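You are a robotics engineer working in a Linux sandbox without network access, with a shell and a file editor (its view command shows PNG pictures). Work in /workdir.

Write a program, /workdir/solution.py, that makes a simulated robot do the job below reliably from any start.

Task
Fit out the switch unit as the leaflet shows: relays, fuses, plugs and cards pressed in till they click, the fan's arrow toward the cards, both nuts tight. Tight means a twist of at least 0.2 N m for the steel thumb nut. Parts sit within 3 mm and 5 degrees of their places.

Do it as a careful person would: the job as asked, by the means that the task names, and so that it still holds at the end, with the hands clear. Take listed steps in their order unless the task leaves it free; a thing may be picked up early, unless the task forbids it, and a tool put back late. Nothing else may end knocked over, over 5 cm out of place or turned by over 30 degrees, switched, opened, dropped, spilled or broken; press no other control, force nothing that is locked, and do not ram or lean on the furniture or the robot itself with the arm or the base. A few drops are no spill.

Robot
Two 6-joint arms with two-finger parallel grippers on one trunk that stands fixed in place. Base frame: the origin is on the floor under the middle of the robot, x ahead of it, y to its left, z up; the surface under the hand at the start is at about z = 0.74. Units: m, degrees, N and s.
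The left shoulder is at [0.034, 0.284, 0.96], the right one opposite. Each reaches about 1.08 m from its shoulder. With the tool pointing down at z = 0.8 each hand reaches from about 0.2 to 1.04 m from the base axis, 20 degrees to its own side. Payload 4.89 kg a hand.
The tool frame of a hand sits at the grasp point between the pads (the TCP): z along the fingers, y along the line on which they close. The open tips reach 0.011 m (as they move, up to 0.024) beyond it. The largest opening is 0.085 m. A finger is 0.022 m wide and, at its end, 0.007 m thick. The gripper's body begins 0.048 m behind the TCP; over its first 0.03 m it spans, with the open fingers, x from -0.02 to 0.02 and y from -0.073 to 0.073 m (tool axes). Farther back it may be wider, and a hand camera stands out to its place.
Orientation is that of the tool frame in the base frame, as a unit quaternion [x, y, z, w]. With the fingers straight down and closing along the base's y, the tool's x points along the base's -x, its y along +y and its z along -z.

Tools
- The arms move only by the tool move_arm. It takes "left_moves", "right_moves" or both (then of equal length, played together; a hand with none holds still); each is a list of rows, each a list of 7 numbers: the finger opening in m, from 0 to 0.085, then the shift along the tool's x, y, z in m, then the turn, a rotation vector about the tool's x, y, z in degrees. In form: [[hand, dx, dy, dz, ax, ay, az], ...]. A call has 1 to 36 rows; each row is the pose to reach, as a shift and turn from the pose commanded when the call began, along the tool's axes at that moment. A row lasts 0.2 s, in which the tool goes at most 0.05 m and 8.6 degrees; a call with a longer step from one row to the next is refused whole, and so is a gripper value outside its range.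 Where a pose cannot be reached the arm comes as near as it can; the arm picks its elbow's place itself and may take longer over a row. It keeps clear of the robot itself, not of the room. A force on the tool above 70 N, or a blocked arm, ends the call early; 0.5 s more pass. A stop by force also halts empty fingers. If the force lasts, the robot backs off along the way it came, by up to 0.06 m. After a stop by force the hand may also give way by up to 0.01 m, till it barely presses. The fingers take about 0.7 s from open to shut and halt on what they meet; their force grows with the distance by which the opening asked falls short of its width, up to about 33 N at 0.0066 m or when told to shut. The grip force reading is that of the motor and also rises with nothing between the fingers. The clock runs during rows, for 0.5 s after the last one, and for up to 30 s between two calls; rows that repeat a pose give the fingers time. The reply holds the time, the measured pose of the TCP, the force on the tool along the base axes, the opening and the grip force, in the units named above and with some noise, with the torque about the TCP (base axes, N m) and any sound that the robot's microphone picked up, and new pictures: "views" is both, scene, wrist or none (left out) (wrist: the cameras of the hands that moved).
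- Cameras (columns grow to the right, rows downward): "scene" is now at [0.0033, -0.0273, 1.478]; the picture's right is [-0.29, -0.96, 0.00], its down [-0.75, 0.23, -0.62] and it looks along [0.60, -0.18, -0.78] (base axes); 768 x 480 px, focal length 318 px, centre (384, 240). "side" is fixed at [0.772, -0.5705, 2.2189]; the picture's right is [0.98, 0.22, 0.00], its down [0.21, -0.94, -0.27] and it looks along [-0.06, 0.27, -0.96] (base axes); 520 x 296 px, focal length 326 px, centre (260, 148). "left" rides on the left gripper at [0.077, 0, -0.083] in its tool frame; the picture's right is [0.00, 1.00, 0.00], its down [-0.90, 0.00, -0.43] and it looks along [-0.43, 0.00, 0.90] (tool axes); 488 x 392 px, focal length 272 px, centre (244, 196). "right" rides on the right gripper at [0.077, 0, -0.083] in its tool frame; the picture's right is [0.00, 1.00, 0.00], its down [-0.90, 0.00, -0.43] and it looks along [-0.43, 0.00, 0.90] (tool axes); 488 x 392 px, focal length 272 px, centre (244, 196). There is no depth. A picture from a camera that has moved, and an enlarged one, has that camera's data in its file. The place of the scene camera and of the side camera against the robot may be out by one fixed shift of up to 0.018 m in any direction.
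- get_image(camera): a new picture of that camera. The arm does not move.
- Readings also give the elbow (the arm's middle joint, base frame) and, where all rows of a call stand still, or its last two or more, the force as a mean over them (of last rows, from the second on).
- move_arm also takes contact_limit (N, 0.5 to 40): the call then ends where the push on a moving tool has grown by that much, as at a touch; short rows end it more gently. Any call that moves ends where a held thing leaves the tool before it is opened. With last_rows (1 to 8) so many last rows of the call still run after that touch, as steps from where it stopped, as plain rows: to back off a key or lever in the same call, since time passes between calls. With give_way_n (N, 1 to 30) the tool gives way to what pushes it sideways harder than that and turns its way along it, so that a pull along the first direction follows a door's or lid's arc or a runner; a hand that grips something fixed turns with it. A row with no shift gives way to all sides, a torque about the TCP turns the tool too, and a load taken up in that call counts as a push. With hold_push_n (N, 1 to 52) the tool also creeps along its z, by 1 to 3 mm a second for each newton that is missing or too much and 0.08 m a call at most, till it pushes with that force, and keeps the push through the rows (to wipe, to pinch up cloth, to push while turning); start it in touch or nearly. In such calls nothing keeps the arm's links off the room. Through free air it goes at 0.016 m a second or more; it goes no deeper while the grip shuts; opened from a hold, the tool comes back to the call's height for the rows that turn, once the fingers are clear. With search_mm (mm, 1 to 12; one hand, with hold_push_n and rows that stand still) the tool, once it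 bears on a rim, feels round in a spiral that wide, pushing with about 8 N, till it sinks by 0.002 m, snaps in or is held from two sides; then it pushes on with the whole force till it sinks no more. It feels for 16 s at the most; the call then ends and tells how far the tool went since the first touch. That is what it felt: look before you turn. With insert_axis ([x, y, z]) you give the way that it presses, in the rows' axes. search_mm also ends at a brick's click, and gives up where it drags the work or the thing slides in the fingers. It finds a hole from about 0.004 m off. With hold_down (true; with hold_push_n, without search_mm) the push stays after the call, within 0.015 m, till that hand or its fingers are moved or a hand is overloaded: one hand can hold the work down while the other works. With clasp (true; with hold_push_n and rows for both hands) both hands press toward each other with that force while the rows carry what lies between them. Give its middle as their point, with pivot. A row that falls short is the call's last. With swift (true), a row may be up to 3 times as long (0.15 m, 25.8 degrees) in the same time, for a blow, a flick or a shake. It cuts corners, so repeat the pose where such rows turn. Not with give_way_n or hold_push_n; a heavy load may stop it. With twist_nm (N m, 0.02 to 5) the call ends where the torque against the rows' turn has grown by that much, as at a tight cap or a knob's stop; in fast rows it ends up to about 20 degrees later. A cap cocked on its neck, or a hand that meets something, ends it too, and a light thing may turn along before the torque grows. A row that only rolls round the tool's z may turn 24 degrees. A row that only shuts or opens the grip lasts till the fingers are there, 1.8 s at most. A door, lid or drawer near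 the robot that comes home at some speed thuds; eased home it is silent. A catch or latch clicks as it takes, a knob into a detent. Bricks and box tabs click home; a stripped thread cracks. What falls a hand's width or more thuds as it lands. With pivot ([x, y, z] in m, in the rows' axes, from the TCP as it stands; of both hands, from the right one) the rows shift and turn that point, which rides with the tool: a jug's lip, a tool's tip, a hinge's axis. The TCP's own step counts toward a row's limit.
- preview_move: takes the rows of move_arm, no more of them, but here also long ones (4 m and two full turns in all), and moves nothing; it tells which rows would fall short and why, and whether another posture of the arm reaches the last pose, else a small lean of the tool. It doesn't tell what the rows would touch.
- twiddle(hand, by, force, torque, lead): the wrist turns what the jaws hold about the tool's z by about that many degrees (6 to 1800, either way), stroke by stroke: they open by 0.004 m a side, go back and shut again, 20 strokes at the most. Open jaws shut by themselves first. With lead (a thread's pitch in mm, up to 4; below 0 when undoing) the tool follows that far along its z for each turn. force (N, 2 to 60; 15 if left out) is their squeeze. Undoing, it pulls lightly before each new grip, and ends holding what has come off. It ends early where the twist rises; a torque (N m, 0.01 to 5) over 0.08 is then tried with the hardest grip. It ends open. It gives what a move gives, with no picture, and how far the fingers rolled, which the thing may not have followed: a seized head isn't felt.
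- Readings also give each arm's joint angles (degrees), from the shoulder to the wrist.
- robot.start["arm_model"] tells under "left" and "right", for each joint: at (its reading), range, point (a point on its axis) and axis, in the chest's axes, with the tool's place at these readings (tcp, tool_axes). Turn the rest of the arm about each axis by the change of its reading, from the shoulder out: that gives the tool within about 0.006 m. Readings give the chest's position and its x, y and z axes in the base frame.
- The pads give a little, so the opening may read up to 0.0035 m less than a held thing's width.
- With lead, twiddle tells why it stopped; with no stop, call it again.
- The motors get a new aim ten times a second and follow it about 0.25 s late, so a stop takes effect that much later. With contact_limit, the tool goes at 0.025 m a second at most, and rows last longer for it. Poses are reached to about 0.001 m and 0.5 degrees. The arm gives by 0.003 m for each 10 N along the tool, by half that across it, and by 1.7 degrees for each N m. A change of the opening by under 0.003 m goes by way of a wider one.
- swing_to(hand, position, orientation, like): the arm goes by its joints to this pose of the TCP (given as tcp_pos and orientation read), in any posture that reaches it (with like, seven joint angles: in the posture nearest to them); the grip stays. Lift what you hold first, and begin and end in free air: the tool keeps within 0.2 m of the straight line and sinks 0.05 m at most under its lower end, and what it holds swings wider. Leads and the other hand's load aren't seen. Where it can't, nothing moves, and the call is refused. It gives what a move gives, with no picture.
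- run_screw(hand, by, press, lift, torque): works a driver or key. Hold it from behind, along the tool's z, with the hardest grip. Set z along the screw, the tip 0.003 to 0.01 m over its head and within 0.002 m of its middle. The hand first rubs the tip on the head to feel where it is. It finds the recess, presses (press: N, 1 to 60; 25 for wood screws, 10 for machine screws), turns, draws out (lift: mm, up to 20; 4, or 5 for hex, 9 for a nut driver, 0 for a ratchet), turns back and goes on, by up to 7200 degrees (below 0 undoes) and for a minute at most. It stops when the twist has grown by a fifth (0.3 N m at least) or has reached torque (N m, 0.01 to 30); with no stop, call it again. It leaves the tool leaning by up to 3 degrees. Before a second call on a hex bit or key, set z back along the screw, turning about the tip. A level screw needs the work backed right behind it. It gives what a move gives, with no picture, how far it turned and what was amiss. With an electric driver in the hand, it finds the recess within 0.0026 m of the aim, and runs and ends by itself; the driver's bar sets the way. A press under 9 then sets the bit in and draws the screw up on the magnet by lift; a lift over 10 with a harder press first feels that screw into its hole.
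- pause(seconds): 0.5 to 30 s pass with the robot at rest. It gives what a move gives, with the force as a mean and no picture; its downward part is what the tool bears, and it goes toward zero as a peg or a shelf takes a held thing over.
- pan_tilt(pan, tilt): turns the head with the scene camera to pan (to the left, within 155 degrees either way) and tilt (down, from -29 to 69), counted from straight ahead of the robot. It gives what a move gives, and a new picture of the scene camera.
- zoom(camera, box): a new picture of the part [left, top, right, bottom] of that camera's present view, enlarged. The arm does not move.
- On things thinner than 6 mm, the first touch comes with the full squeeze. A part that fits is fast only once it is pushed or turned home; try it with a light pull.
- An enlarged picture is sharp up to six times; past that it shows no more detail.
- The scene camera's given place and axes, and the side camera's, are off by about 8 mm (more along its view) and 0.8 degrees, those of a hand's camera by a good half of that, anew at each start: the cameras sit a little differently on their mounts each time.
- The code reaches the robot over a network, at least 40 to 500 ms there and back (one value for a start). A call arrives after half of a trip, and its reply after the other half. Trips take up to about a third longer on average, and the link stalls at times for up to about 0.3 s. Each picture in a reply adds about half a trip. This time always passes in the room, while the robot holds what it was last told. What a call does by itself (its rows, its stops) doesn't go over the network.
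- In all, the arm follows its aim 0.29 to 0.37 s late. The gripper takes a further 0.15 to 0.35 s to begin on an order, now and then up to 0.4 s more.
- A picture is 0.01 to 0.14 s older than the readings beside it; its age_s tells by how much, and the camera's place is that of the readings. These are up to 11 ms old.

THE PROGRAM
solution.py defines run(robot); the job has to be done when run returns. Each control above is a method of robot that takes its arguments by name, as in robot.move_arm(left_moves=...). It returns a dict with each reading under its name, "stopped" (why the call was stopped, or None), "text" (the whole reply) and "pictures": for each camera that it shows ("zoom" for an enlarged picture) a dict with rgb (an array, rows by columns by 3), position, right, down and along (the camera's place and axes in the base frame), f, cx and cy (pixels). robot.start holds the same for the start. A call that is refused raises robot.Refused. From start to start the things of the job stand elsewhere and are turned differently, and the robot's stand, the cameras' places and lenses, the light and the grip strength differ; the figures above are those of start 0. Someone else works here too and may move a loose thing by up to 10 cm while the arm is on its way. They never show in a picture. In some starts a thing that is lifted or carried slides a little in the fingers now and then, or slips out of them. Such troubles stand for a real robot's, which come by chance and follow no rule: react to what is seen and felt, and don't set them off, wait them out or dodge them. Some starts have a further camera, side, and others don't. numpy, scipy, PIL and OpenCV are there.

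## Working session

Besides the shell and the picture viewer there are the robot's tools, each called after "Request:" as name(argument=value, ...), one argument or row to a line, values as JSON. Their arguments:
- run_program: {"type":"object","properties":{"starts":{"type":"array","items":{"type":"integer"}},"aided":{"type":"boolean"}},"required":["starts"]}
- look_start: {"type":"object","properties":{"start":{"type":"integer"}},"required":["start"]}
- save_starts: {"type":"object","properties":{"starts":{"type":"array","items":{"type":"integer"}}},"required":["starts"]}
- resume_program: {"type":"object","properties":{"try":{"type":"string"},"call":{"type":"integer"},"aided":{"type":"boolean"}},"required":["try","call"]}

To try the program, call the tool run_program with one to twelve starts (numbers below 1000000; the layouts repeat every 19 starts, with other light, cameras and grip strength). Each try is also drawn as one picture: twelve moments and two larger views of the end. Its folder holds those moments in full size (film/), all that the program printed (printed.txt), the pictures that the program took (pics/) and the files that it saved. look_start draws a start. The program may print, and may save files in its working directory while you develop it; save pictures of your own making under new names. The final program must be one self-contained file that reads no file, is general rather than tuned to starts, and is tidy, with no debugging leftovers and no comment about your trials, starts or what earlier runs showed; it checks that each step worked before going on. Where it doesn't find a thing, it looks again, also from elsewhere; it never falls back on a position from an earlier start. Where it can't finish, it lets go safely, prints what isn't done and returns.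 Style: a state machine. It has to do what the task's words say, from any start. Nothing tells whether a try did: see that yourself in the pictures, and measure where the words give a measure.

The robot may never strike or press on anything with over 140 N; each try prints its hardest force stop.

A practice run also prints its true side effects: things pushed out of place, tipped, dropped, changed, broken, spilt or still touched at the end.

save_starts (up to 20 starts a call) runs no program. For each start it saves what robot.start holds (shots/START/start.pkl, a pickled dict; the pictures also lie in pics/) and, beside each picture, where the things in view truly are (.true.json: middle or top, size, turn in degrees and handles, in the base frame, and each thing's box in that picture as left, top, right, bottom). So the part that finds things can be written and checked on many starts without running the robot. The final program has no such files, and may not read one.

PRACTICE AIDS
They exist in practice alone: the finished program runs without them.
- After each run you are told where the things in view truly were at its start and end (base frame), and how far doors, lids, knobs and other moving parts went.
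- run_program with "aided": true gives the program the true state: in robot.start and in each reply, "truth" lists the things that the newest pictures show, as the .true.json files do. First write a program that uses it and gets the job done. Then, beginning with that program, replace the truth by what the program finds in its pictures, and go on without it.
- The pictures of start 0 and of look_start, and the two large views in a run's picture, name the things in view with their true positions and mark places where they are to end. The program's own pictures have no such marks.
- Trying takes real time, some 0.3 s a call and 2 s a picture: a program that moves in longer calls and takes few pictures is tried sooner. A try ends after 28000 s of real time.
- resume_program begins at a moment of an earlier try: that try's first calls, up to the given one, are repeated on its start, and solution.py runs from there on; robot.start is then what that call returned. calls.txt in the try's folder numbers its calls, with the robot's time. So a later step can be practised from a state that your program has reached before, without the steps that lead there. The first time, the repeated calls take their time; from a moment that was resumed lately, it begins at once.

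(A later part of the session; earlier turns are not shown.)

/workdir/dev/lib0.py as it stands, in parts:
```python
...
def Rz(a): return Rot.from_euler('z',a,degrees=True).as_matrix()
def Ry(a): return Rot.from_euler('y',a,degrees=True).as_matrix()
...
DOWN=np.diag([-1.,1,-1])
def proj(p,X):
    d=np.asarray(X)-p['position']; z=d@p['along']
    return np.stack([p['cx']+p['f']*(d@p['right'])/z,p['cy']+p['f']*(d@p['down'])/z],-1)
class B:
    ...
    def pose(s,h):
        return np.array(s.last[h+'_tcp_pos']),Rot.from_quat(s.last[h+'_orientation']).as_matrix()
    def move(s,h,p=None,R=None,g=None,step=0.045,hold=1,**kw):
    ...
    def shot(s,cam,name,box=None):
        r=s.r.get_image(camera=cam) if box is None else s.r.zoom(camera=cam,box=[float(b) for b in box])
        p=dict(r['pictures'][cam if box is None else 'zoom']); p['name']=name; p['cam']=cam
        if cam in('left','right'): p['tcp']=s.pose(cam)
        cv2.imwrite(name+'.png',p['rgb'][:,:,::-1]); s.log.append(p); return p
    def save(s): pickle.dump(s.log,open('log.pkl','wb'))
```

```bash
cd /workdir; cat > tmp/mont.py <<'EOF'
import sys,cv2,numpy as np
# usage: mont.py out cols scale files...
out,cols,sc=sys.argv[1],int(sys.argv[2]),float(sys.argv[3])
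ims=[]
for f in sys.argv[4:]:
    im=cv2.imread(f); im=cv2.resize(im,None,fx=sc,fy=sc,interpolation=cv2.INTER_AREA if sc<1 else cv2.INTER_CUBIC)
    cv2.putText(im,'/'.join(f.split('/')[-2:])[-28:-4],(3,12),0,0.42,(0,255,255),1); ims.append(im)
H=max(i.shape[0] for i in ims); W=max(i.shape[1] for i in ims)
ims=[np.pad(i,((0,H-i.shape[0]),(0,W-i.shape[1]),(0,0))) for i in ims]
while len(ims)%cols: ims.append(ims[0]*0)
cv2.imwrite(out,np.vstack([np.hstack(ims[i:i+cols]) for i in range(0,len(ims),cols)]))
EOF
python3 tmp/mont.py tmp/a.png 2 1 runs/003_start{1,2,3,7,12,19,38,1005}/leaf.png
```

```text
(no output)
```

View /workdir/tmp/a.png

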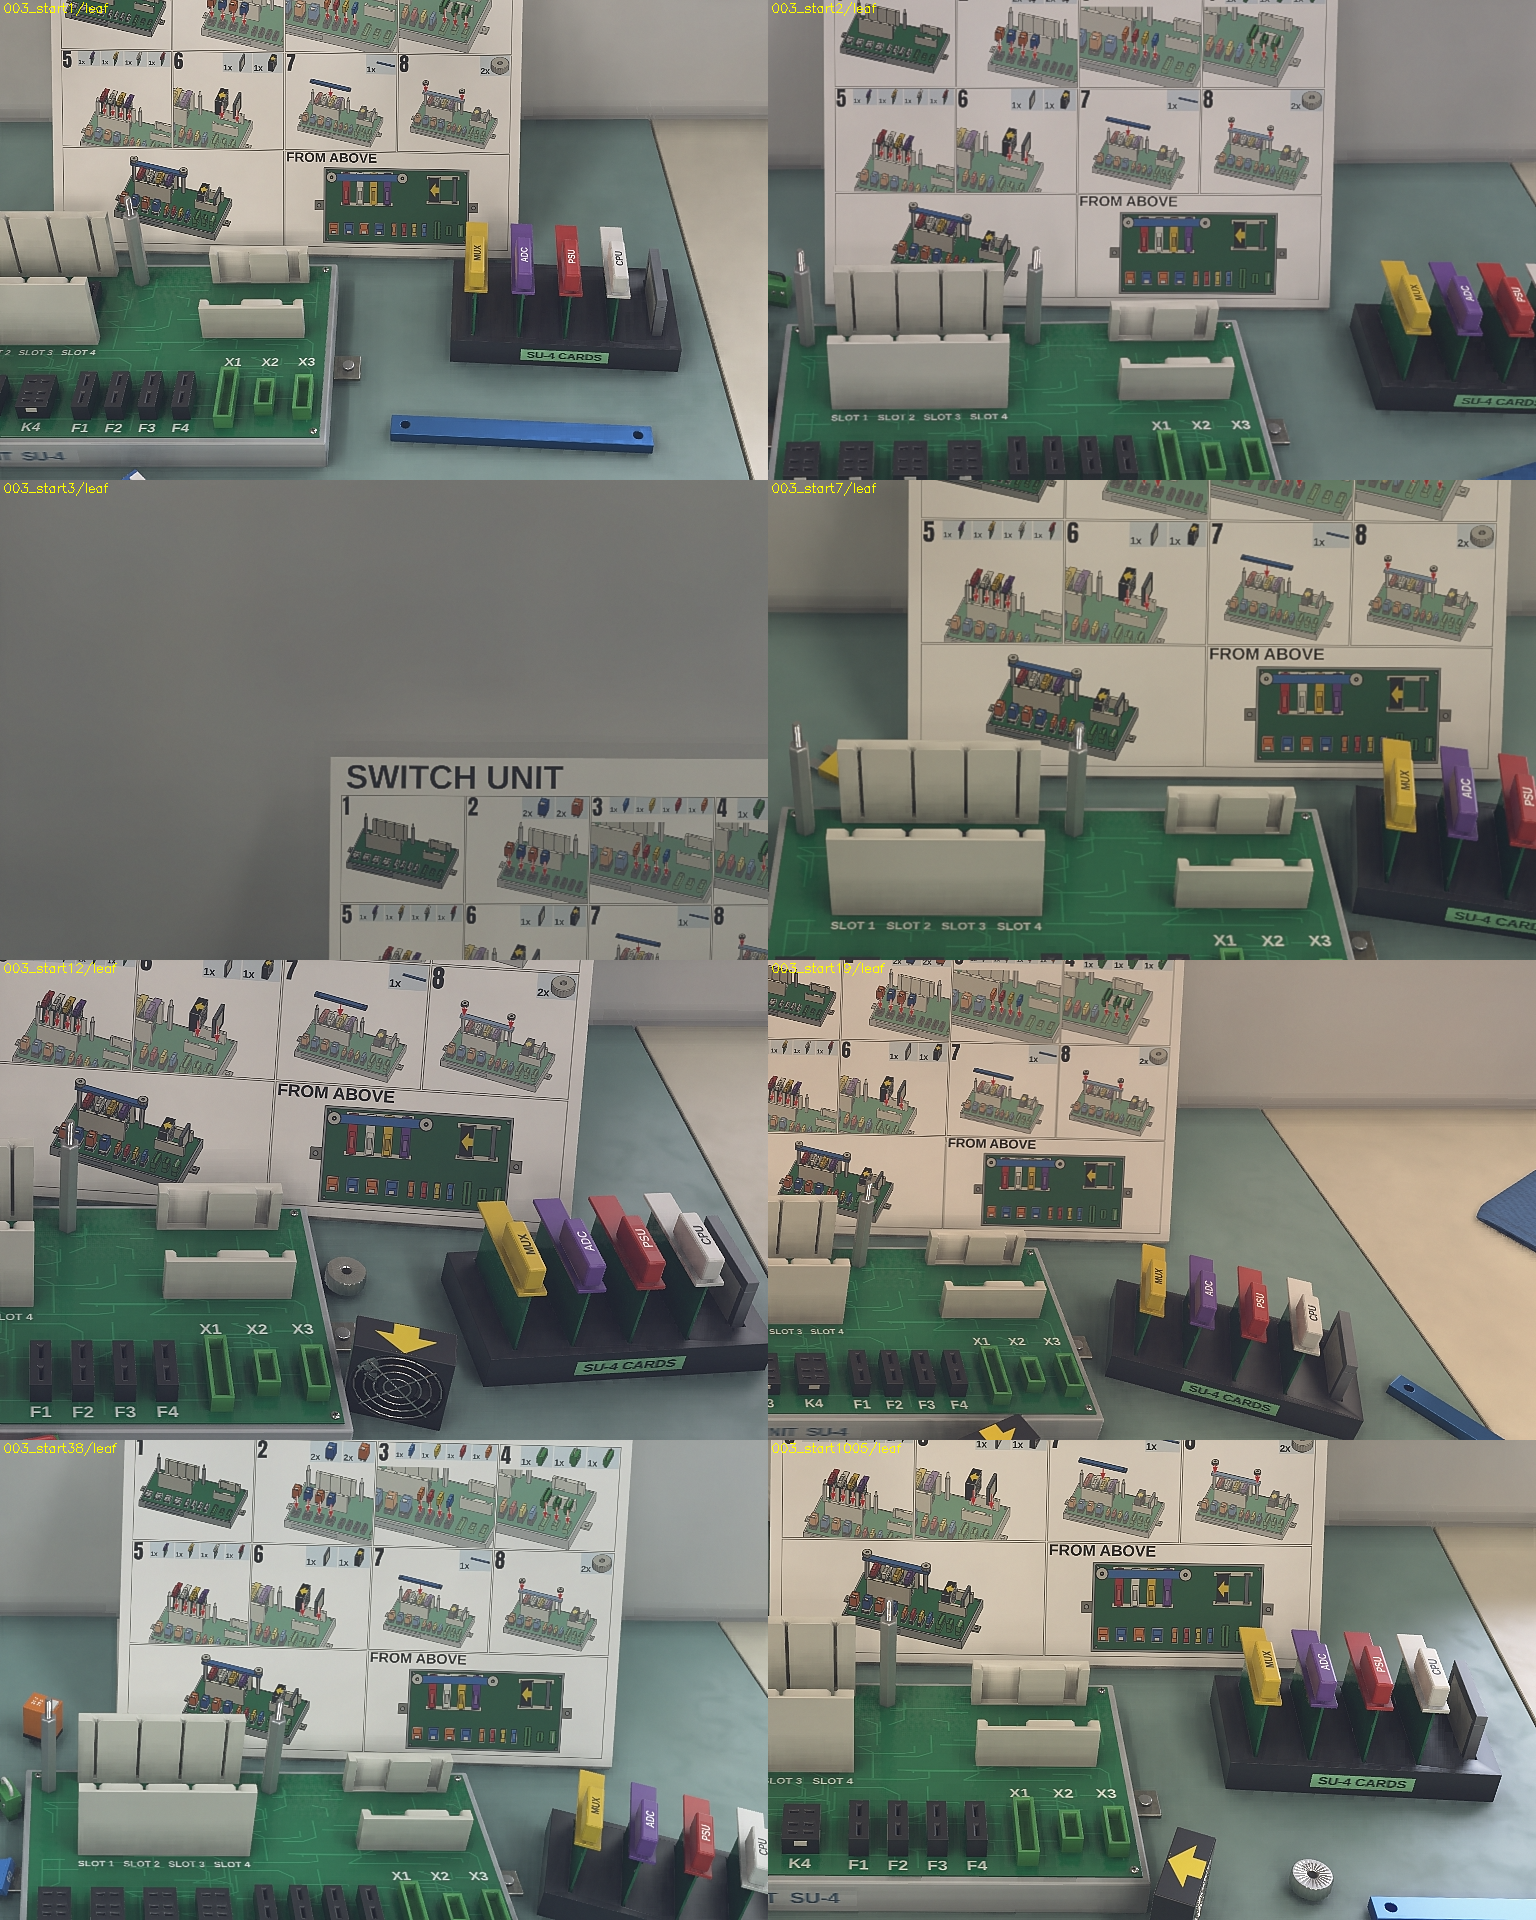

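```bash
cd /workdir; cat > tmp/util.py <<'EOF'
import sys,cv2,numpy as np,pickle
sys.path.insert(0,'/workdir/dev')
from lib0 import *
def ortho(p,x0,x1,y0,y1,z,res,T=None,grid=None):
    xs=np.arange(x1,x0,-res); ys=np.arange(y1,y0,-res)
    X=np.stack(np.broadcast_arrays(xs[:,None],ys[None,:],z),-1).astype(float)
    if T is not None: X=X@T[0].T+T[1]
    uv=proj(p,X).astype(np.float32)-0.5
    im=cv2.remap(p['rgb'][:,:,::-1].copy(),uv[...,0],uv[...,1],cv2.INTER_CUBIC)
    if grid:
        o=im.copy()
        for x in np.arange(np.ceil(x0/grid),x1/grid)*grid:
            r=int(round((x1-x)/res)); cv2.line(o,(0,r),(im.shape[1],r),(0,255,255),1); cv2.putText(im,f'{x*1000:.0f}',(2,r-2),0,0.4,(255,255,255),1)
        for y in np.arange(np.ceil(y0/grid),y1/grid)*grid:
            c=int(round((y1-y)/res)); cv2.line(o,(c,0),(c,im.shape[0]),(0,255,255),1); cv2.putText(im,f'{y*1000:.0f}',(c+2,10),0,0.4,(255,255,255),1)
        im=cv2.addWeighted(im,0.75,o,0.25,0)
    return im
EOF
python3 -c "
import sys; sys.path.insert(0,'tmp')
from util import *
s=pickle.load(open('shots/4/start.pkl','rb'))
cv2.imwrite('tmp/a.png',np.vstack([ortho(s['pictures'][c],0.4,1.1,-0.6,0.6,0.755,0.0015,grid=0.1) for c in ('side',)]))
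"
```

```text
(no output)
```

View /workdir/tmp/a.png

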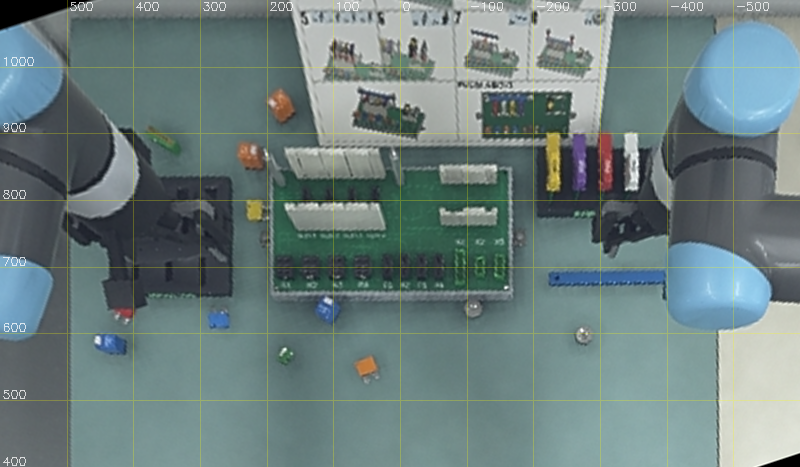

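```bash
cd /workdir; cat >> dev/lib0.py <<'EOF'
    def go(s,h,p,R,g=None,**kw):
        p0,R0=s.pose(h); p=np.array(p,float)
        rv=Rot.from_matrix(R0.T@R).as_rotvec(); n=int(np.ceil(max(np.degrees(np.linalg.norm(rv))/250,1e-9)))
        return s.move(h,p,R,g,**kw)
    def look(s,h,tgt,dist,R,name,zooms=(1,),ang=8,pts=None):
        tgt=np.array(tgt,float)
        a=np.radians(25.5+ang); d=np.array([-np.sin(a),0,np.cos(a)]) if False else np.array([-np.sin(np.radians(25.5-ang)),0,np.cos(np.radians(25.5-ang))])
        p=tgt-R@(np.array([0.077,0,-0.083])+d*dist)
        s.go(h,p,R,hold=2)
        e=s.pose(h); print(name,np.round((e[0]-p)*1000,2),np.round(np.degrees(Rot.from_matrix(R.T@e[1]).as_rotvec()),2),s.last['stopped'],s.last[h+'_joint angles'],np.round(p,3))
        full=s.shot(h,name+'_1')
        for i,q in enumerate(pts if pts is not None else [tgt]):
          for z in zooms:
            if z==1: continue
            u,v=proj(full,np.array(q)); w,hh=244/z,196/z
            u=np.clip(u,w,488-w); v=np.clip(v,hh,392-hh)
            s.shot(h,f'{name}_{z}_{i}',[u-w,v-hh,u+w,v+hh])
EOF
cat > dev/e2.py <<'EOF'
def run(robot):
    b=B(robot)
    b.move('right',[0.4,-0.65,1.15],DOWN)
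    k=0
    row=[(0.70,y,0.77) for y in (0.15,0.08,0.0,-0.06,-0.12)]
    back=[(0.82,y,0.79) for y in (0.16,0.09,0.02,-0.10)]
    for tgt,dist,yaw,tilt,pts in [((0.75,0.01,0.76),0.36,0,18,row+back),((0.72,0.10,0.76),0.27,0,0,row[:3]+back[:3]),((0.72,-0.08,0.76),0.27,0,0,row[2:]+back[3:]),
                ((0.76,-0.08,0.76),0.27,60,0,row[2:]+back[2:]),((0.76,0.10,0.76),0.29,90,0,row[:3]+back[:3]),((0.76,0.10,0.76),0.29,-70,0,row[:3]+back[:3]),((0.76,-0.08,0.76),0.29,-70,0,row[2:]+back[2:]),
                ((0.82,0.10,0.76),0.27,0,20,back[:3]),((0.82,-0.1,0.76),0.27,0,20,back[3:]),((0.70,0.10,0.76),0.22,0,20,row[:3]),((0.70,-0.08,0.76),0.22,0,20,row[2:]),
                ((0.72,0.10,0.76),0.27,0,-30,row[:3]+back[:3]),((0.72,-0.08,0.76),0.27,0,-30,row[2:]+back[3:])]:
        b.look('left',tgt,dist,Rz(yaw)@Ry(tilt)@DOWN,f'u{k}',zooms=(3.5,),pts=pts); k+=1
    b.save()
EOF
cat dev/lib0.py dev/e2.py > solution.py
```

```text
(no output)
```

Request:
run_program(
  starts=[4],
  aided=true,
)

```text
start 4: the program ran to its end; ended at 42 s after 88 calls; force stops 0; side effects: none; picture: runs/004_start4/film.png
truly, at the start (base frame, m): black fan cassette middle [0.728, -0.496, 0.77], turned -135.0 degrees; grey air filter middle [0.832, -0.385, 0.774], turned -90.0 degrees; blue retaining bar middle [0.692, -0.336, 0.745], turned -89.0 degrees; orange relay middle [0.867, 0.207, 0.763], turned -5.0 degrees; blue relay middle [0.637, 0.094, 0.763], turned 60.0 degrees; orange relay middle [0.941, 0.163, 0.763], turned -139.0 degrees; blue relay middle [0.588, 0.416, 0.763], turned 179.0 degrees; orange blade fuse middle [0.553, 0.038, 0.744], turned 24.0 degrees; red blade fuse middle [0.643, 0.409, 0.744], turned 152.0 degrees; yellow blade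 fuse middle [0.796, 0.202, 0.744], turned -88.0 degrees; blue blade fuse middle [0.636, 0.264, 0.744], turned 2.0 degrees; long link plug middle [0.896, 0.341, 0.758], turned -32.0 degrees; short link plug middle [0.572, 0.16, 0.758], turned -119.0 degrees; medium link plug middle [0.893, 0.409, 0.758], turned 30.0 degrees; red plug-in card middle [0.832, -0.312, 0.789], turned -90.0 degrees; white plug-in card middle [0.832, -0.349, 0.789], turned -90.0 degrees
truly, at the end (base frame, m): black fan cassette middle [0.728, -0.496, 0.77], turned -135.0 degrees; grey air filter middle [0.832, -0.385, 0.774], turned -90.0 degrees; blue retaining bar middle [0.692, -0.336, 0.745], turned -89.0 degrees; orange relay middle [0.867, 0.207, 0.763], turned -5.0 degrees; blue relay middle [0.637, 0.094, 0.763], turned 60.0 degrees; orange relay middle [0.941, 0.163, 0.763], turned -139.0 degrees; blue relay middle [0.588, 0.416, 0.763], turned 179.0 degrees; orange blade fuse middle [0.553, 0.038, 0.744], turned 24.0 degrees; red blade fuse middle [0.643, 0.409, 0.744], turned 152.0 degrees; yellow blade fuse middle [0.796, 0.202, 0.744], turned -88.0 degrees; blue blade fuse middle [0.636, 0.264, 0.744], turned 2.0 degrees; long link plug middle [0.896, 0.341, 0.758], turned -32.0 degrees; short link plug middle [0.572, 0.16, 0.758], turned -119.0 degrees; red plug-in card middle [0.832, -0.312, 0.789], turned -90.0 degrees; white plug-in card middle [0.832, -0.349, 0.789], turned -90.0 degrees; yellow plug-in card middle [0.832, -0.238, 0.789], turned -90.0 degrees
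u0 [-39.02  26.9   16.35] [ 0.   -3.41  0.  ] None [17.6, 63.6, 0.0, 5.1, 54.7, 85.6, 17.1] [0.801 0.01  1.017]
u1 [ 0.89  0.8  -0.6 ] [0.23 0.11 0.11] None [15.3, 35.7, 0.0, 73.6, 109.2, 89.8, 15.2] [0.716 0.1   0.935]
u2 [ 0.09  2.   -0.7 ] [-0.11  0.23  0.11] None [27.9, 50.0, 0.0, 48.3, 98.1, 90.0, 27.8] [ 0.716 -0.08   0.935]
u3 [-0.5  -0.47  0.5 ] [ 0.07 -0.36 -0.41] None [27.0, 57.4, 0.0, 34.4, 91.9, 90.3, 87.3] [ 0.758 -0.084  0.935]
u4 [-0.6   0.9   5.02] [-0.08  0.24  0.16] None [15.1, 40.8, 0.0, 61.1, 101.9, 89.7, 105.0] [0.76  0.09  0.954]
u5 [ 0.39  0.21 -4.98] [ 0.09 -0.07 -0.11] None [13.9, 39.7, 0.0, 64.6, 104.2, 90.0, -56.0] [0.757 0.11  0.954]
u6 [-0.91  2.51 -2.38] [ 0.09 -0.07 -0.11] None [25.9, 54.8, 0.0, 36.9, 91.6, 90.0, -43.9] [ 0.757 -0.07   0.954]
u7 [ -70.45 -100.7    17.39] [ -7.31 -10.6   40.12] None [20.5, 71.6, 0.0, 3.3, 66.5, 90.2, -20.3] [0.876 0.1   0.925]
u8 [-70.75  98.5   17.49] [ -7.34 -10.59  40.26] None [20.6, 72.1, 0.0, 2.3, 66.0, 90.3, -20.3] [ 0.876 -0.1    0.925]
u9 [ 0.14  0.4  -0.16] [ 0.06  0.04 -0.34] None [13.2, 55.1, 0.0, 44.7, 80.2, 85.4, 12.7] [0.754 0.1   0.875]
u10 [-2.86 34.    0.84] [ 0.17  0.04 -0.32] None [22.5, 77.0, 0.0, 1.3, 59.7, 82.3, 21.5] [ 0.754 -0.08   0.875]
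u11 [ 0.78 -2.7   0.07] [ 0.12 -0.16  0.44] None [21.6, 23.8, 0.0, 111.4, 163.6, 100.5, 18.5] [0.629 0.1   0.909]
u12 [2.68 1.3  0.97] [ 0.05  0.09 -0.25] None [36.3, 35.8, 0.0, 89.6, 150.2, 107.1, 32.8] [ 0.629 -0.08   0.909]
```

```bash
cd /workdir/runs/004_start4; python3 ../../tmp/mont.py ../../tmp/a.png 3 1 u0_1.png u1_1.png u9_1.png u9_3.5_0.png u9_3.5_2.png u10_3.5_2.png u3_3.5_2.png u3_3.5_4.png u4_3.5_4.png u11_3.5_1.png u12_3.5_1.png u5_3.5_3.png
```

```text
(no output)
```

View /workdir/tmp/a.png

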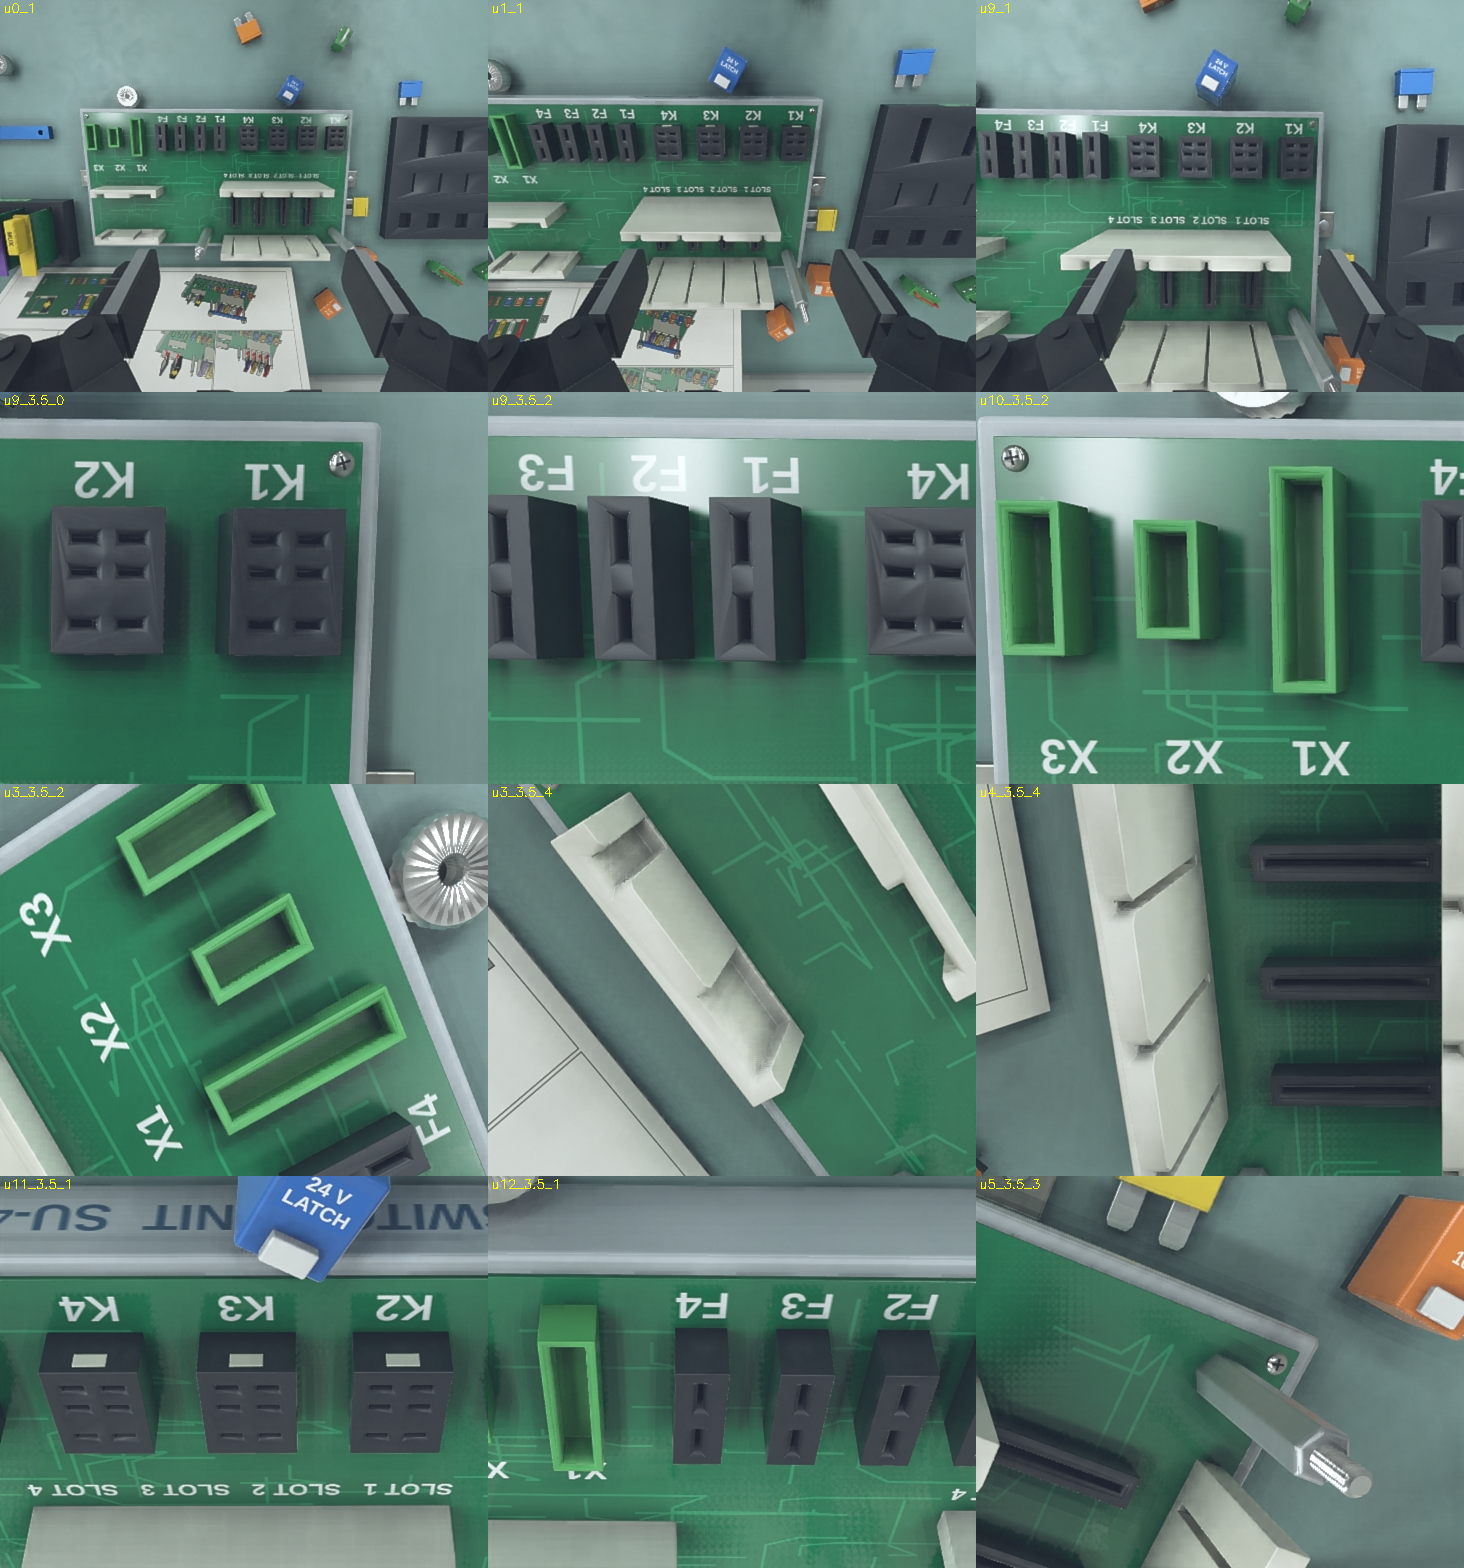

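```bash
cd /workdir; cat > tmp/ba.py <<'EOF'
import sys; sys.path.insert(0,'/workdir/tmp')
from util import *
from scipy.optimize import least_squares
L=pickle.load(open(sys.argv[1]+'/log.pkl','rb'))
def camT(p): return np.array(p['position']),np.stack([p['right'],p['down'],p['along']],1)
for p in L[::9]:
    c,Rc=camT(p); t,Rt=p['tcp']
    print(p['name'],np.round(Rt.T@(c-t)*1000,2),np.round(Rot.from_matrix(Rt.T@Rc).as_euler('xyz',degrees=True),3),p['f'],p['cx'],p['cy'],p['age_s'])
sift=cv2.SIFT_create(contrastThreshold=0.02)
Z=[p for p in L if p['f']>500]
for p in Z:
    k,d=sift.detectAndCompute(cv2.cvtColor(p['rgb'],cv2.COLOR_RGB2GRAY),None); p['k']=np.array([q.pt for q in k]).reshape(-1,2)+0.5-0.25; p['d']=d
def rays(p,uv,x=None):
    c,Rc=camT(p)
    v=np.c_[(uv[:,0]-p['cx'])/p['f'],(uv[:,1]-p['cy'])/p['f'],np.ones(len(uv))]
    if x is not None:
        r2=(v[:,:2]**2).sum(1,keepdims=True); v[:,:2]*=1+x[6]+x[7]*r2
        c=c+Rc@x[:3]; Rc=Rc@Rot.from_rotvec(x[3:6]).as_matrix()
    v=v@Rc.T; return c,v/np.linalg.norm(v,axis=1,keepdims=True)
def tri(c1,v1,c2,v2):
    n=np.cross(v1,v2); nn=np.linalg.norm(n,axis=1); gap=((c2-c1)*n).sum(1)/nn
    t1=(np.cross(c2-c1,v2)*n).sum(1)/nn**2; t2=(np.cross(c2-c1,v1)*n).sum(1)/nn**2
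    return (c1+v1*t1[:,None]+c2+v2*t2[:,None])/2,gap,nn
bf=cv2.BFMatcher(); M=[]
for i,a in enumerate(Z):
  for b in Z[i+1:]:
    if a['name'].split('_')[0]==b['name'].split('_')[0] or len(a['k'])<5 or len(b['k'])<5: continue
    m=[x for x,y in bf.knnMatch(a['d'],b['d'],k=2) if x.distance<0.7*y.distance]
    if len(m)<4: continue
    ua=a['k'][[x.queryIdx for x in m]]; ub=b['k'][[x.trainIdx for x in m]]
    X,g,nn=tri(*rays(a,ua),*rays(b,ub)); ok=(abs(g)<0.012)&(nn>0.15)&(abs(X[:,2]-0.765)<0.03)
    if ok.sum()>=3: M.append((a,b,ua[ok],ub[ok]))
print(len(M),sum(len(m[2]) for m in M))
def res(x,free):
    x=x*free
    return np.concatenate([tri(*rays(a,ua,x),*rays(b,ub,x))[1] for a,b,ua,ub in M])*1000
for free in (np.r_[np.ones(6),0,0],np.ones(8)):
    x=np.zeros(8)
    for fs in (2,0.5,0.15): x=least_squares(res,x,args=(free,),loss='cauchy',f_scale=fs,x_scale=0.001).x
    r=res(x,free); print(np.round(x[:3]*1000,2),np.round(np.degrees(x[3:6]),3),x[6:]*free[6:],'median',np.median(abs(r)),np.percentile(abs(r),80))
    if not free[7]: x0=x*free
import collections
E=collections.defaultdict(list)
for a,b,ua,ub in M:
    X,g,_=tri(*rays(a,ua,x0),*rays(b,ub,x0))
    E[a['name'].split('_')[0],b['name'].split('_')[0]]+=list(np.c_[g*1000,X[:,2]])
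print({k:(len(v),np.round(np.median(v,0),4).tolist()) for k,v in E.items() if len(v)>15})
np.save(sys.argv[1]+'/cal.npy',x0)
EOF
python3 tmp/ba.py runs/004_start4
```

```text
u0_1 [ 78.59   0.4  -82.77] [-2.5544e+01 -1.7000e-02  8.9954e+01] 271.9 244.0 196.0 0.087
u0_3.5_8 [ 78.51   0.6  -82.89] [-2.5515e+01 -3.0000e-02  8.9950e+01] 951.5 608.4 73.9 0.098
u2_3.5_0 [ 78.43   0.41 -82.49] [-2.5551e+01  2.9000e-02  8.9937e+01] 951.5 -50.0 384.3 0.117
u3_3.5_4 [ 76.83   1.63 -82.88] [-2.5462e+01 -1.8000e-02  9.0054e+01] 951.0 490.1 250.2 0.102
u5_3.5_0 [ 77.54  -1.31 -82.59] [-2.5396e+01  7.5000e-02  8.9916e+01] 951.5 393.4 561.8 0.113
u6_3.5_2 [ 77.89  -1.4  -83.09] [-2.5388e+01  5.2000e-02  8.9919e+01] 951.0 473.7 250.2 0.097
u9_1 [ 78.07   0.28 -82.44] [-2.5429e+01 -4.8000e-02  9.0023e+01] 271.9 244.0 196.0 0.112
u11_3.5_0 [ 78.18   0.42 -83.82] [-2.5498e+01  1.4000e-02  8.9930e+01] 951.5 40.6 355.6 0.114
u12_3.5_2 [ 77.95   0.27 -83.49] [-2.5475e+01 -1.0000e-02  8.9977e+01] 951.5 405.4 360.2 0.1
525 13762
[-4.51 -2.4  -7.81] [ 0.038  0.421 -0.086] [0. 0.] median 0.1433746205204863 0.3160278327120242
[-4.51 -2.48 -7.4 ] [ 0.021  0.421 -0.086] [ 0.00215422 -0.00272852] median 0.1415532194123168 0.3127556728513733
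{('u0', 'u1'): (671, [-0.0411, 0.7697]), ('u0', 'u2'): (726, [-0.1436, 0.7703]), ('u0', 'u3'): (911, [0.0404, 0.7705]), ('u0', 'u4'): (56, [-0.187, 0.7718]), ('u0', 'u5'): (864, [-0.0285, 0.7699]), ('u0', 'u9'): (294, [-0.0118, 0.7711]), ('u0', 'u11'): (297, [-0.0639, 0.7701]), ('u0', 'u7'): (17, [0.0141, 0.7692]), ('u0', 'u10'): (466, [-0.0996, 0.7707]), ('u0', 'u12'): (243, [0.2036, 0.7702]), ('u0', 'u8'): (37, [-0.0707, 0.7691]), ('u1', 'u4'): (493, [-0.2077, 0.7706]), ('u1', 'u5'): (573, [-0.111, 0.77]), ('u1', 'u7'): (70, [0.0647, 0.7697]), ('u1', 'u9'): (276, [-0.4065, 0.7698]), ('u1', 'u11'): (318, [0.0311, 0.7701]), ('u1', 'u2'): (147, [0.107, 0.7703]), ('u1', 'u3'): (214, [0.1808, 0.7702]), ('u1', 'u6'): (134, [0.0637, 0.7704]), ('u1', 'u10'): (136, [0.0584, 0.7702]), ('u2', 'u3'): (533, [0.1101, 0.77]), ('u2', 'u4'): (112, [0.1399, 0.7708]), ('u2', 'u5'): (171, [-0.0317, 0.7701]), ('u2', 'u6'): (421, [0.1487, 0.7702]), ('u2', 'u9'): (123, [-0.2014, 0.7707]), ('u2', 'u10'): (495, [-0.0523, 0.7703]), ('u2', 'u11'): (21, [0.1592, 0.7702]), ('u2', 'u12'): (278, [0.2692, 0.7706]), ('u2', 'u8'): (32, [-0.0799, 0.7698]), ('u3', 'u4'): (152, [0.3856, 0.7706]), ('u3', 'u5'): (323, [-0.0152, 0.7702]), ('u3', 'u6'): (452, [0.223, 0.7701]), ('u3', 'u7'): (42, [-0.1331, 0.7703]), ('u3', 'u9'): (150, [0.083, 0.7707]), ('u3', 'u10'): (452, [0.1412, 0.7704]), ('u3', 'u11'): (20, [0.2377, 0.7702]), ('u3', 'u12'): (113, [0.2695, 0.7704]), ('u3', 'u8'): (41, [-0.1632, 0.77]), ('u4', 'u5'): (450, [-0.4587, 0.7703]), ('u4', 'u9'): (285, [-0.1682, 0.7714]), ('u4', 'u11'): (216, [-0.0538, 0.7704]), ('u4', 'u10'): (127, [0.219, 0.771]), ('u5', 'u9'): (187, [-0.0032, 0.769]), ('u5', 'u11'): (219, [-0.0619, 0.7701]), ('u5', 'u6'): (153, [-0.2015, 0.7703]), ('u5', 'u7'): (61, [0.081, 0.77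]), ('u5', 'u10'): (79, [-0.1663, 0.7701]), ('u5', 'u12'): (34, [0.5117, 0.7707]), ('u6', 'u7'): (22, [-0.3491, 0.7697]), ('u6', 'u9'): (73, [-0.0748, 0.7717]), ('u6', 'u10'): (208, [0.1113, 0.7696]), ('u6', 'u11'): (31, [0.1875, 0.7703]), ('u6', 'u12'): (162, [0.5021, 0.7704]), ('u7', 'u11'): (16, [-0.068, 0.77]), ('u9', 'u11'): (99, [-0.3517, 0.77]), ('u9', 'u10'): (160, [-0.0855, 0.7709]), ('u9', 'u12'): (26, [-0.1832, 0.7703]), ('u10', 'u11'): (23, [0.1886, 0.7702]), ('u10', 'u12'): (156, [0.2519, 0.7704]), ('u11', 'u12'): (48, [0.4309, 0.7718])}
```

```bash
cd /workdir; cat > dev/e3.py <<'EOF'
def run(robot):
    b=B(robot)
    b.move('right',[0.4,-0.65,1.15],DOWN)
    def rep(tag,r,p,R):
        t=np.array(r['left_tcp_pos']); Rt=Rot.from_quat(r['left_orientation']).as_matrix()
        s=f"{tag} t={r['time_s']} err {np.round((t-p)*1000,2)} {np.round(np.degrees(Rot.from_matrix(Rt@R.T).as_rotvec()),2)} F {r['left_force']}"
        if 'left' in r.get('pictures',{}):
            c=r['pictures']['left']; Rc=np.stack([c['right'],c['down'],c['along']],1)
            s+=f" cam-tcp(base) {np.round((c['position']-t-Rt@[0.077,0,-0.083])*1000,2)} {np.round(Rot.from_matrix(Rt.T@Rc).as_euler('xyz',degrees=True),2)}"
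        print(s)
    pc,Rc=b.pose('left')
    for p,R in [((0.6,0.3,0.95),DOWN),((0.76,0.09,0.954),Rz(90)@DOWN),((0.757,0.11,0.954),Rz(-70)@DOWN),((0.5,0.0,0.9),Ry(-40)@DOWN),((0.5,0.0,0.88),Ry(-40)@DOWN),((0.502,0.0,0.88),Ry(-40)@DOWN)]:
        p=np.array(p)
        d=Rc.T@(p-pc); rv=np.degrees(Rot.from_matrix(Rc.T@R).as_rotvec())
        n=int(max(1,np.ceil(np.linalg.norm(d)/0.045),np.ceil(np.linalg.norm(rv)/8)))
        r=robot.move_arm(left_moves=[[0.085,*map(float,d*k/n),*map(float,rv*k/n)] for k in range(1,n+1)],views='wrist'); pc,Rc=p,R
        rep('move',r,p,R)
        for k in range(3):
            r=robot.move_arm(left_moves=[[0.085,0,0,0,0,0,0]],views='wrist'); rep('  hold',r,p,R)
    print(r['text']); print({k:v for k,v in r.items() if k not in('text','pictures')})
    r=robot.get_image(camera='left'); print(r.keys(),r['text'])
    r=robot.preview_move(left_moves=[[0.085,-0.3,0,0,0,0,0],[0.085,-0.9,0,0,0,0,0]]); print(r)
    r=robot.pause(seconds=0.5); print(r.keys())
    print([a for a in dir(robot) if not a.startswith('__')])
EOF
cat dev/lib0.py dev/e3.py > solution.py
```

```text
(no output)
```

Request:
run_program(
  starts=[4],
)

```text
start 4: the program ran to its end; ended at 37 s after 28 calls; force stops 0; side effects: none; picture: runs/005_start4/film.png
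truly, at the start (base frame, m): black fan cassette middle [0.728, -0.496, 0.77], turned -135.0 degrees; grey air filter middle [0.832, -0.385, 0.774], turned -90.0 degrees; blue retaining bar middle [0.692, -0.336, 0.745], turned -89.0 degrees; orange relay middle [0.867, 0.207, 0.763], turned -5.0 degrees; blue relay middle [0.637, 0.094, 0.763], turned 60.0 degrees; orange relay middle [0.941, 0.163, 0.763], turned -139.0 degrees; blue relay middle [0.588, 0.416, 0.763], turned 179.0 degrees; orange blade fuse middle [0.553, 0.038, 0.744], turned 24.0 degrees; red blade fuse middle [0.643, 0.409, 0.744], turned 152.0 degrees; yellow blade fuse middle [0.796, 0.202, 0.744], turned -88.0 degrees; blue blade fuse middle [0.636, 0.264, 0.744], turned 2.0 degrees; long link plug middle [0.896, 0.341, 0.758], turned -32.0 degrees; short link plug middle [0.572, 0.16, 0.758], turned -119.0 degrees; medium link plug middle [0.893, 0.409, 0.758], turned 30.0 degrees; red plug-in card middle [0.832, -0.312, 0.789], turned -90.0 degrees; white plug-in card middle [0.832, -0.349, 0.789], turned -90.0 degrees
truly, at the end (base frame, m): black fan cassette middle [0.728, -0.496, 0.77], turned -135.0 degrees; grey air filter middle [0.832, -0.385, 0.774], turned -90.0 degrees; blue retaining bar middle [0.692, -0.336, 0.745], turned -89.0 degrees; orange relay middle [0.867, 0.207, 0.763], turned -5.0 degrees; blue relay middle [0.637, 0.094, 0.763], turned 60.0 degrees; orange relay middle [0.941, 0.163, 0.763], turned -139.0 degrees; blue relay middle [0.588, 0.416, 0.763], turned 179.0 degrees; orange blade fuse middle [0.553, 0.038, 0.744], turned 24.0 degrees; red blade fuse middle [0.643, 0.409, 0.744], turned 152.0 degrees; yellow blade fuse middle [0.796, 0.202, 0.744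], turned -88.0 degrees; blue blade fuse middle [0.636, 0.264, 0.744], turned 2.0 degrees; long link plug middle [0.896, 0.341, 0.758], turned -32.0 degrees; short link plug middle [0.572, 0.16, 0.758], turned -119.0 degrees; medium link plug middle [0.893, 0.409, 0.758], turned 30.0 degrees; red plug-in card middle [0.832, -0.312, 0.789], turned -90.0 degrees; white plug-in card middle [0.832, -0.349, 0.789], turned -90.0 degrees
20.1, 179.9, 114.8, 33.0]
left_elbow: [0.2015, 0.2888, 1.3347]
right_tcp_pos: [0.3942, -0.6493, 1.1475]
right_orientation: [0.0, 1.0, 0.0, 0.0]
right_force: [0.0, 0.6, 0.0]
right_mean force: [-0.16, -0.11, -0.09]
right_wrist_torque: [-0.02, 0.02, -0.02]
right_grip_width: 0.0851
right_grasp_force: 0.1
right_joint angles: [-53.7, -14.9, 0.0, 102.1, 87.3, 90.0, -53.8]
right_elbow: [0.0006, -0.3283, 1.3674]
left joints allow a turn about the tool's z of: [200.0, -140.0]
chest position: [-0.0, -0.0, 0.9599]
chest axes: [[1.0, 0.0, 0.0], [0.0, 1.0, 0.0], [0.0, 0.0, 1.0]]
head pan, tilt: [-5.3, 46.1]
{'stopped': None, 'time_s': 35.6, 'left_tcp_pos': [0.5026, 0.0001, 0.8788], 'left_orientation': [0.0, 0.939, 0.001, 0.345], 'left_force': [-1.0, -0.4, -0.1], 'left_mean force': [0.28, 0.11, 0.15], 'left_wrist_torque': [-0.01, -0.01, 0.01], 'left_grip_width': 0.085, 'left_grasp_force': 0.1, 'left_joint angles': [40.4, 27.0, 0.0, 120.1, 179.9, 114.8, 33.0], 'left_elbow': [0.2015, 0.2888, 1.3347], 'right_tcp_pos': [0.3942, -0.6493, 1.1475], 'right_orientation': [0.0, 1.0, 0.0, 0.0], 'right_force': [0.0, 0.6, 0.0], 'right_mean force': [-0.16, -0.11, -0.09], 'right_wrist_torque': [-0.02, 0.02, -0.02], 'right_grip_width': 0.0851, 'right_grasp_force': 0.1, 'right_joint angles': [-53.7, -14.9, 0.0, 102.1, 87.3, 90.0, -53.8], 'right_elbow': [0.0006, -0.3283, 1.3674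], "left joints allow a turn about the tool's z of": [200.0, -140.0], 'chest position': [-0.0, -0.0, 0.9599], 'chest axes': [[1.0, 0.0, 0.0], [0.0, 1.0, 0.0], [0.0, 0.0, 1.0]], 'head pan, tilt': [-5.3, 46.1]}
dict_keys(['stopped', 'text', 'taken', 'pictures']) taken
{'stopped': None, 'text': 'left hand would fall short: row 2 (row 2: joint 3 at its end (1 is at the shoulder); short by 0.369 m and 0.0 degrees; no clear posture reaches the last pose from here)', 'left hand would fall short': 'row 2 (row 2: joint 3 at its end (1 is at the shoulder); short by 0.369 m and 0.0 degrees; no clear posture reaches the last pose from here)', 'pictures': {}}
dict_keys(['stopped', 'text', 'time_s', 'left_tcp_pos', 'left_orientation', 'left_force', 'left_mean force', 'left_wrist_torque', 'left_grip_width', 'left_grasp_force', 'left_joint angles', 'left_elbow', 'right_tcp_pos', 'right_orientation', 'right_force', 'right_mean force', 'right_wrist_torque', 'right_grip_width', 'right_grasp_force', 'right_joint angles', 'right_elbow', 'chest position', 'chest axes', 'head pan, tilt', 'pictures'])
['Refused', '_answer', '_n', 'start']
```

```bash
cd /workdir; head -26 runs/005_start4/printed.txt
```

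```text
move t=4.5 err [-1.2 -3.3 -1.2] [-0.11  0.    0.  ] F [0.0, 0.2, -0.5] cam-tcp(base) [-1.2   0.33 -0.1 ] [-2.546e+01  2.000e-02  8.992e+01]
  hold t=5.5 err [-1.3 -2.8 -1.7] [0. 0. 0.] F [-0.6, -0.3, 0.0] cam-tcp(base) [-1.4  0.6 -0.1] [-2.551e+01  4.000e-02  8.992e+01]
  hold t=6.5 err [-1.3 -2.8 -1.7] [0. 0. 0.] F [-0.1, 0.1, -0.3] cam-tcp(base) [-1.4  0.6 -0.1] [-2.551e+01  3.000e-02  8.992e+01]
  hold t=7.5 err [-1.3 -2.8 -1.7] [0. 0. 0.] F [-0.2, -0.2, -0.5] cam-tcp(base) [-1.4  0.6 -0.1] [-2.550e+01  4.000e-02  8.992e+01]
move t=10.8 err [-1.6  0.5  0.2] [ 0.08  0.24 -0.16] F [-0.5, 0.1, -0.2] cam-tcp(base) [-1.33  0.72 -0.09] [-25.54  -0.11  89.85]
  hold t=11.8 err [-1.6  0.2  0.2] [0.08 0.24 0.  ] F [0.1, 0.9, -0.3] cam-tcp(base) [-1.45  0.62 -0.19] [-25.56  -0.1   89.99]
  hold t=12.8 err [-1.6  0.2  0.2] [0.08 0.24 0.  ] F [0.5, -0.6, 1.0] cam-tcp(base) [-1.45  0.72 -0.09] [-25.56  -0.1   89.99]
  hold t=13.8 err [-1.6  0.2  0.2] [0.08 0.24 0.  ] F [-0.3, 0.8, -0.9] cam-tcp(base) [-1.45  0.72 -0.19] [-25.56  -0.1   89.99]
move t=18.8 err [-0.4  0.   0.9] [-0.16 -0.03  0.11] F [0.4, 0.1, 0.3] cam-tcp(base) [-1.18  0.06 -0.19] [-2.549e+01 -1.000e-02  8.998e+01]
  hold t=19.8 err [-0.4 -0.1  0.8] [-0.16 -0.03  0.2 ] F [-0.1, 0.0, 0.0] cam-tcp(base) [-1.17  0.11 -0.19] [-2.548e+01 -1.000e-02  9.000e+01]
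  hold t=20.8 err [-0.4 -0.1  0.9] [-0.16 -0.03  0.2 ] F [0.7, 0.5, -0.5] cam-tcp(base) [-1.17  0.11 -0.19] [-25.48  -0.    90.  ]
  hold t=21.8 err [-0.4 -0.1  0.9] [-0.16 -0.03  0.2 ] F [0.8, -0.8, 0.2] cam-tcp(base) [-1.17  0.11 -0.19] [-25.48  -0.    89.99]
move t=24.6 err [-0.1 -0.4 -0.5] [0.11 0.23 0.04] F [0.3, 0.2, -0.1] cam-tcp(base) [-1.32  0.5  -0.24] [-2.554e+01 -1.000e-02  8.996e+01]
  hold t=25.6 err [-0.4 -0.5 -0.8] [ 0.11 -0.24  0.04] F [-0.2, -0.5, 0.4] cam-tcp(base) [-1.31  0.3  -0.12] [-2.549e+01 -2.000e-02  8.998e+01]
  hold t=26.6 err [-0.3 -0.5 -0.8] [ 0.11 -0.35  0.04] F [-0.1, 0.4, -0.5] cam-tcp(base) [-1.28  0.3   0.1 ] [-2.539e+01 -1.000e-02  8.998e+01]
  hold t=27.6 err [-0.3 -0.5 -0.8] [ 0.11 -0.35  0.04] F [-0.7, 0.9, 0.6] cam-tcp(base) [-1.28  0.3   0.1 ] [-2.539e+01 -2.000e-02  8.998e+01]
move t=28.6 err [-0.2  0.4 -1.5] [ 0.11 -0.24  0.04] F [-0.3, -0.2, -0.1] cam-tcp(base) [-1.31  0.7  -0.02] [-2.549e+01 -1.000e-02  8.998e+01]
  hold t=29.6 err [-0.2  0.4 -1.3] [ 0.11 -0.35  0.04] F [0.3, -0.3, -0.2] cam-tcp(base) [-1.28  0.7   0.1 ] [-2.540e+01 -3.000e-02  8.997e+01]
  hold t=30.6 err [-0.2  0.4 -1.3] [ 0.11 -0.35  0.04] F [-0.2, -1.0, 1.0] cam-tcp(base) [-1.28  0.7   0.1 ] [-2.540e+01 -3.000e-02  8.998e+01]
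  hold t=31.6 err [-0.2  0.4 -1.3] [ 0.11 -0.35  0.04] F [-0.1, 0.0, 0.1] cam-tcp(base) [-1.28  0.7   0.1 ] [-2.540e+01 -3.000e-02  8.998e+01]
move t=32.6 err [ 0.6  0.1 -1.2] [ 0.11 -0.24  0.04] F [-0.4, 0.0, 0.4] cam-tcp(base) [-1.41  0.6  -0.12] [-2.550e+01 -1.000e-02  8.997e+01]
  hold t=33.6 err [ 0.6  0.1 -1.2] [ 0.11 -0.24  0.04] F [-0.5, -0.1, -0.1] cam-tcp(base) [-1.41  0.6  -0.22] [-2.552e+01 -1.000e-02  8.998e+01]
  hold t=34.6 err [ 0.6  0.1 -1.2] [ 0.11 -0.35  0.04] F [0.1, -0.4, 0.0] cam-tcp(base) [-1.38  0.6  -0.  ] [-2.541e+01 -1.000e-02  8.997e+01]
  hold t=35.6 err [ 0.6  0.1 -1.2] [ 0.11 -0.35  0.04] F [-1.0, -0.4, -0.1] cam-tcp(base) [-1.38  0.6  -0.  ] [-2.541e+01 -1.000e-02  8.997e+01]
time_s: 35.6
left_tcp_pos: [0.5026, 0.0001, 0.8788]
```

```bash
cd /workdir; cat >> tmp/util.py <<'EOF'
def calibrated(run,cal=None):
    L=pickle.load(open(run+'/log.pkl','rb')); x=np.load(run+'/cal.npy') if cal is None else cal
    for p in L:
        Rc=np.stack([p['right'],p['down'],p['along']],1); p['position']=p['position']+Rc@x[:3]; Rc=Rc@Rot.from_rotvec(x[3:6]).as_matrix()
        p['right'],p['down'],p['along']=Rc.T
    return {p['name']:p for p in L}
def mosaic(ps,*a,grid=None,**k):
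    out=None
    for p in ps:
        im=ortho(p,*a,**k); m=ortho(dict(p,rgb=np.full_like(p['rgb'],255)),*a,**k)[...,0]>250
        if out is None: out=im
        out[m]=im[m]
    return out
def ticks(im,x1,y1,res,step=0.01):
    im=im.copy(); o=im.copy()
    for r in range(im.shape[0]):
        x=x1-r*res
        if abs(x/step-round(x/step))*step<res/2: cv2.line(o,(0,r),(im.shape[1],r),(0,255,255),1); cv2.putText(im,f'{x*1000:.0f}',(2,r-2),0,0.38,(255,255,255),1)
    for c in range(im.shape[1]):
        y=y1-c*res
        if abs(y/step-round(y/step))*step<res/2: cv2.line(o,(c,0),(c,im.shape[0]),(0,255,255),1); cv2.putText(im,f'{y*1000:.0f}',(c+2,10),0,0.38,(255,255,255),1)
    return cv2.addWeighted(im,0.8,o,0.2,0)
EOF
python3 -c "
import sys; sys.path.insert(0,'tmp')
from util import *
P=calibrated('runs/004_start4')
ps=[p for n,p in P.items() if n.startswith('u0_')]
im=mosaic(ps,0.655,0.875,-0.2,0.2,0.770,0.00025)
cv2.imwrite('tmp/a.png',ticks(im,0.875,0.2,0.00025,0.02))
print(ps[0]['position'])
"
```

```text
[0.70266702 0.03278631 1.14070913]
```

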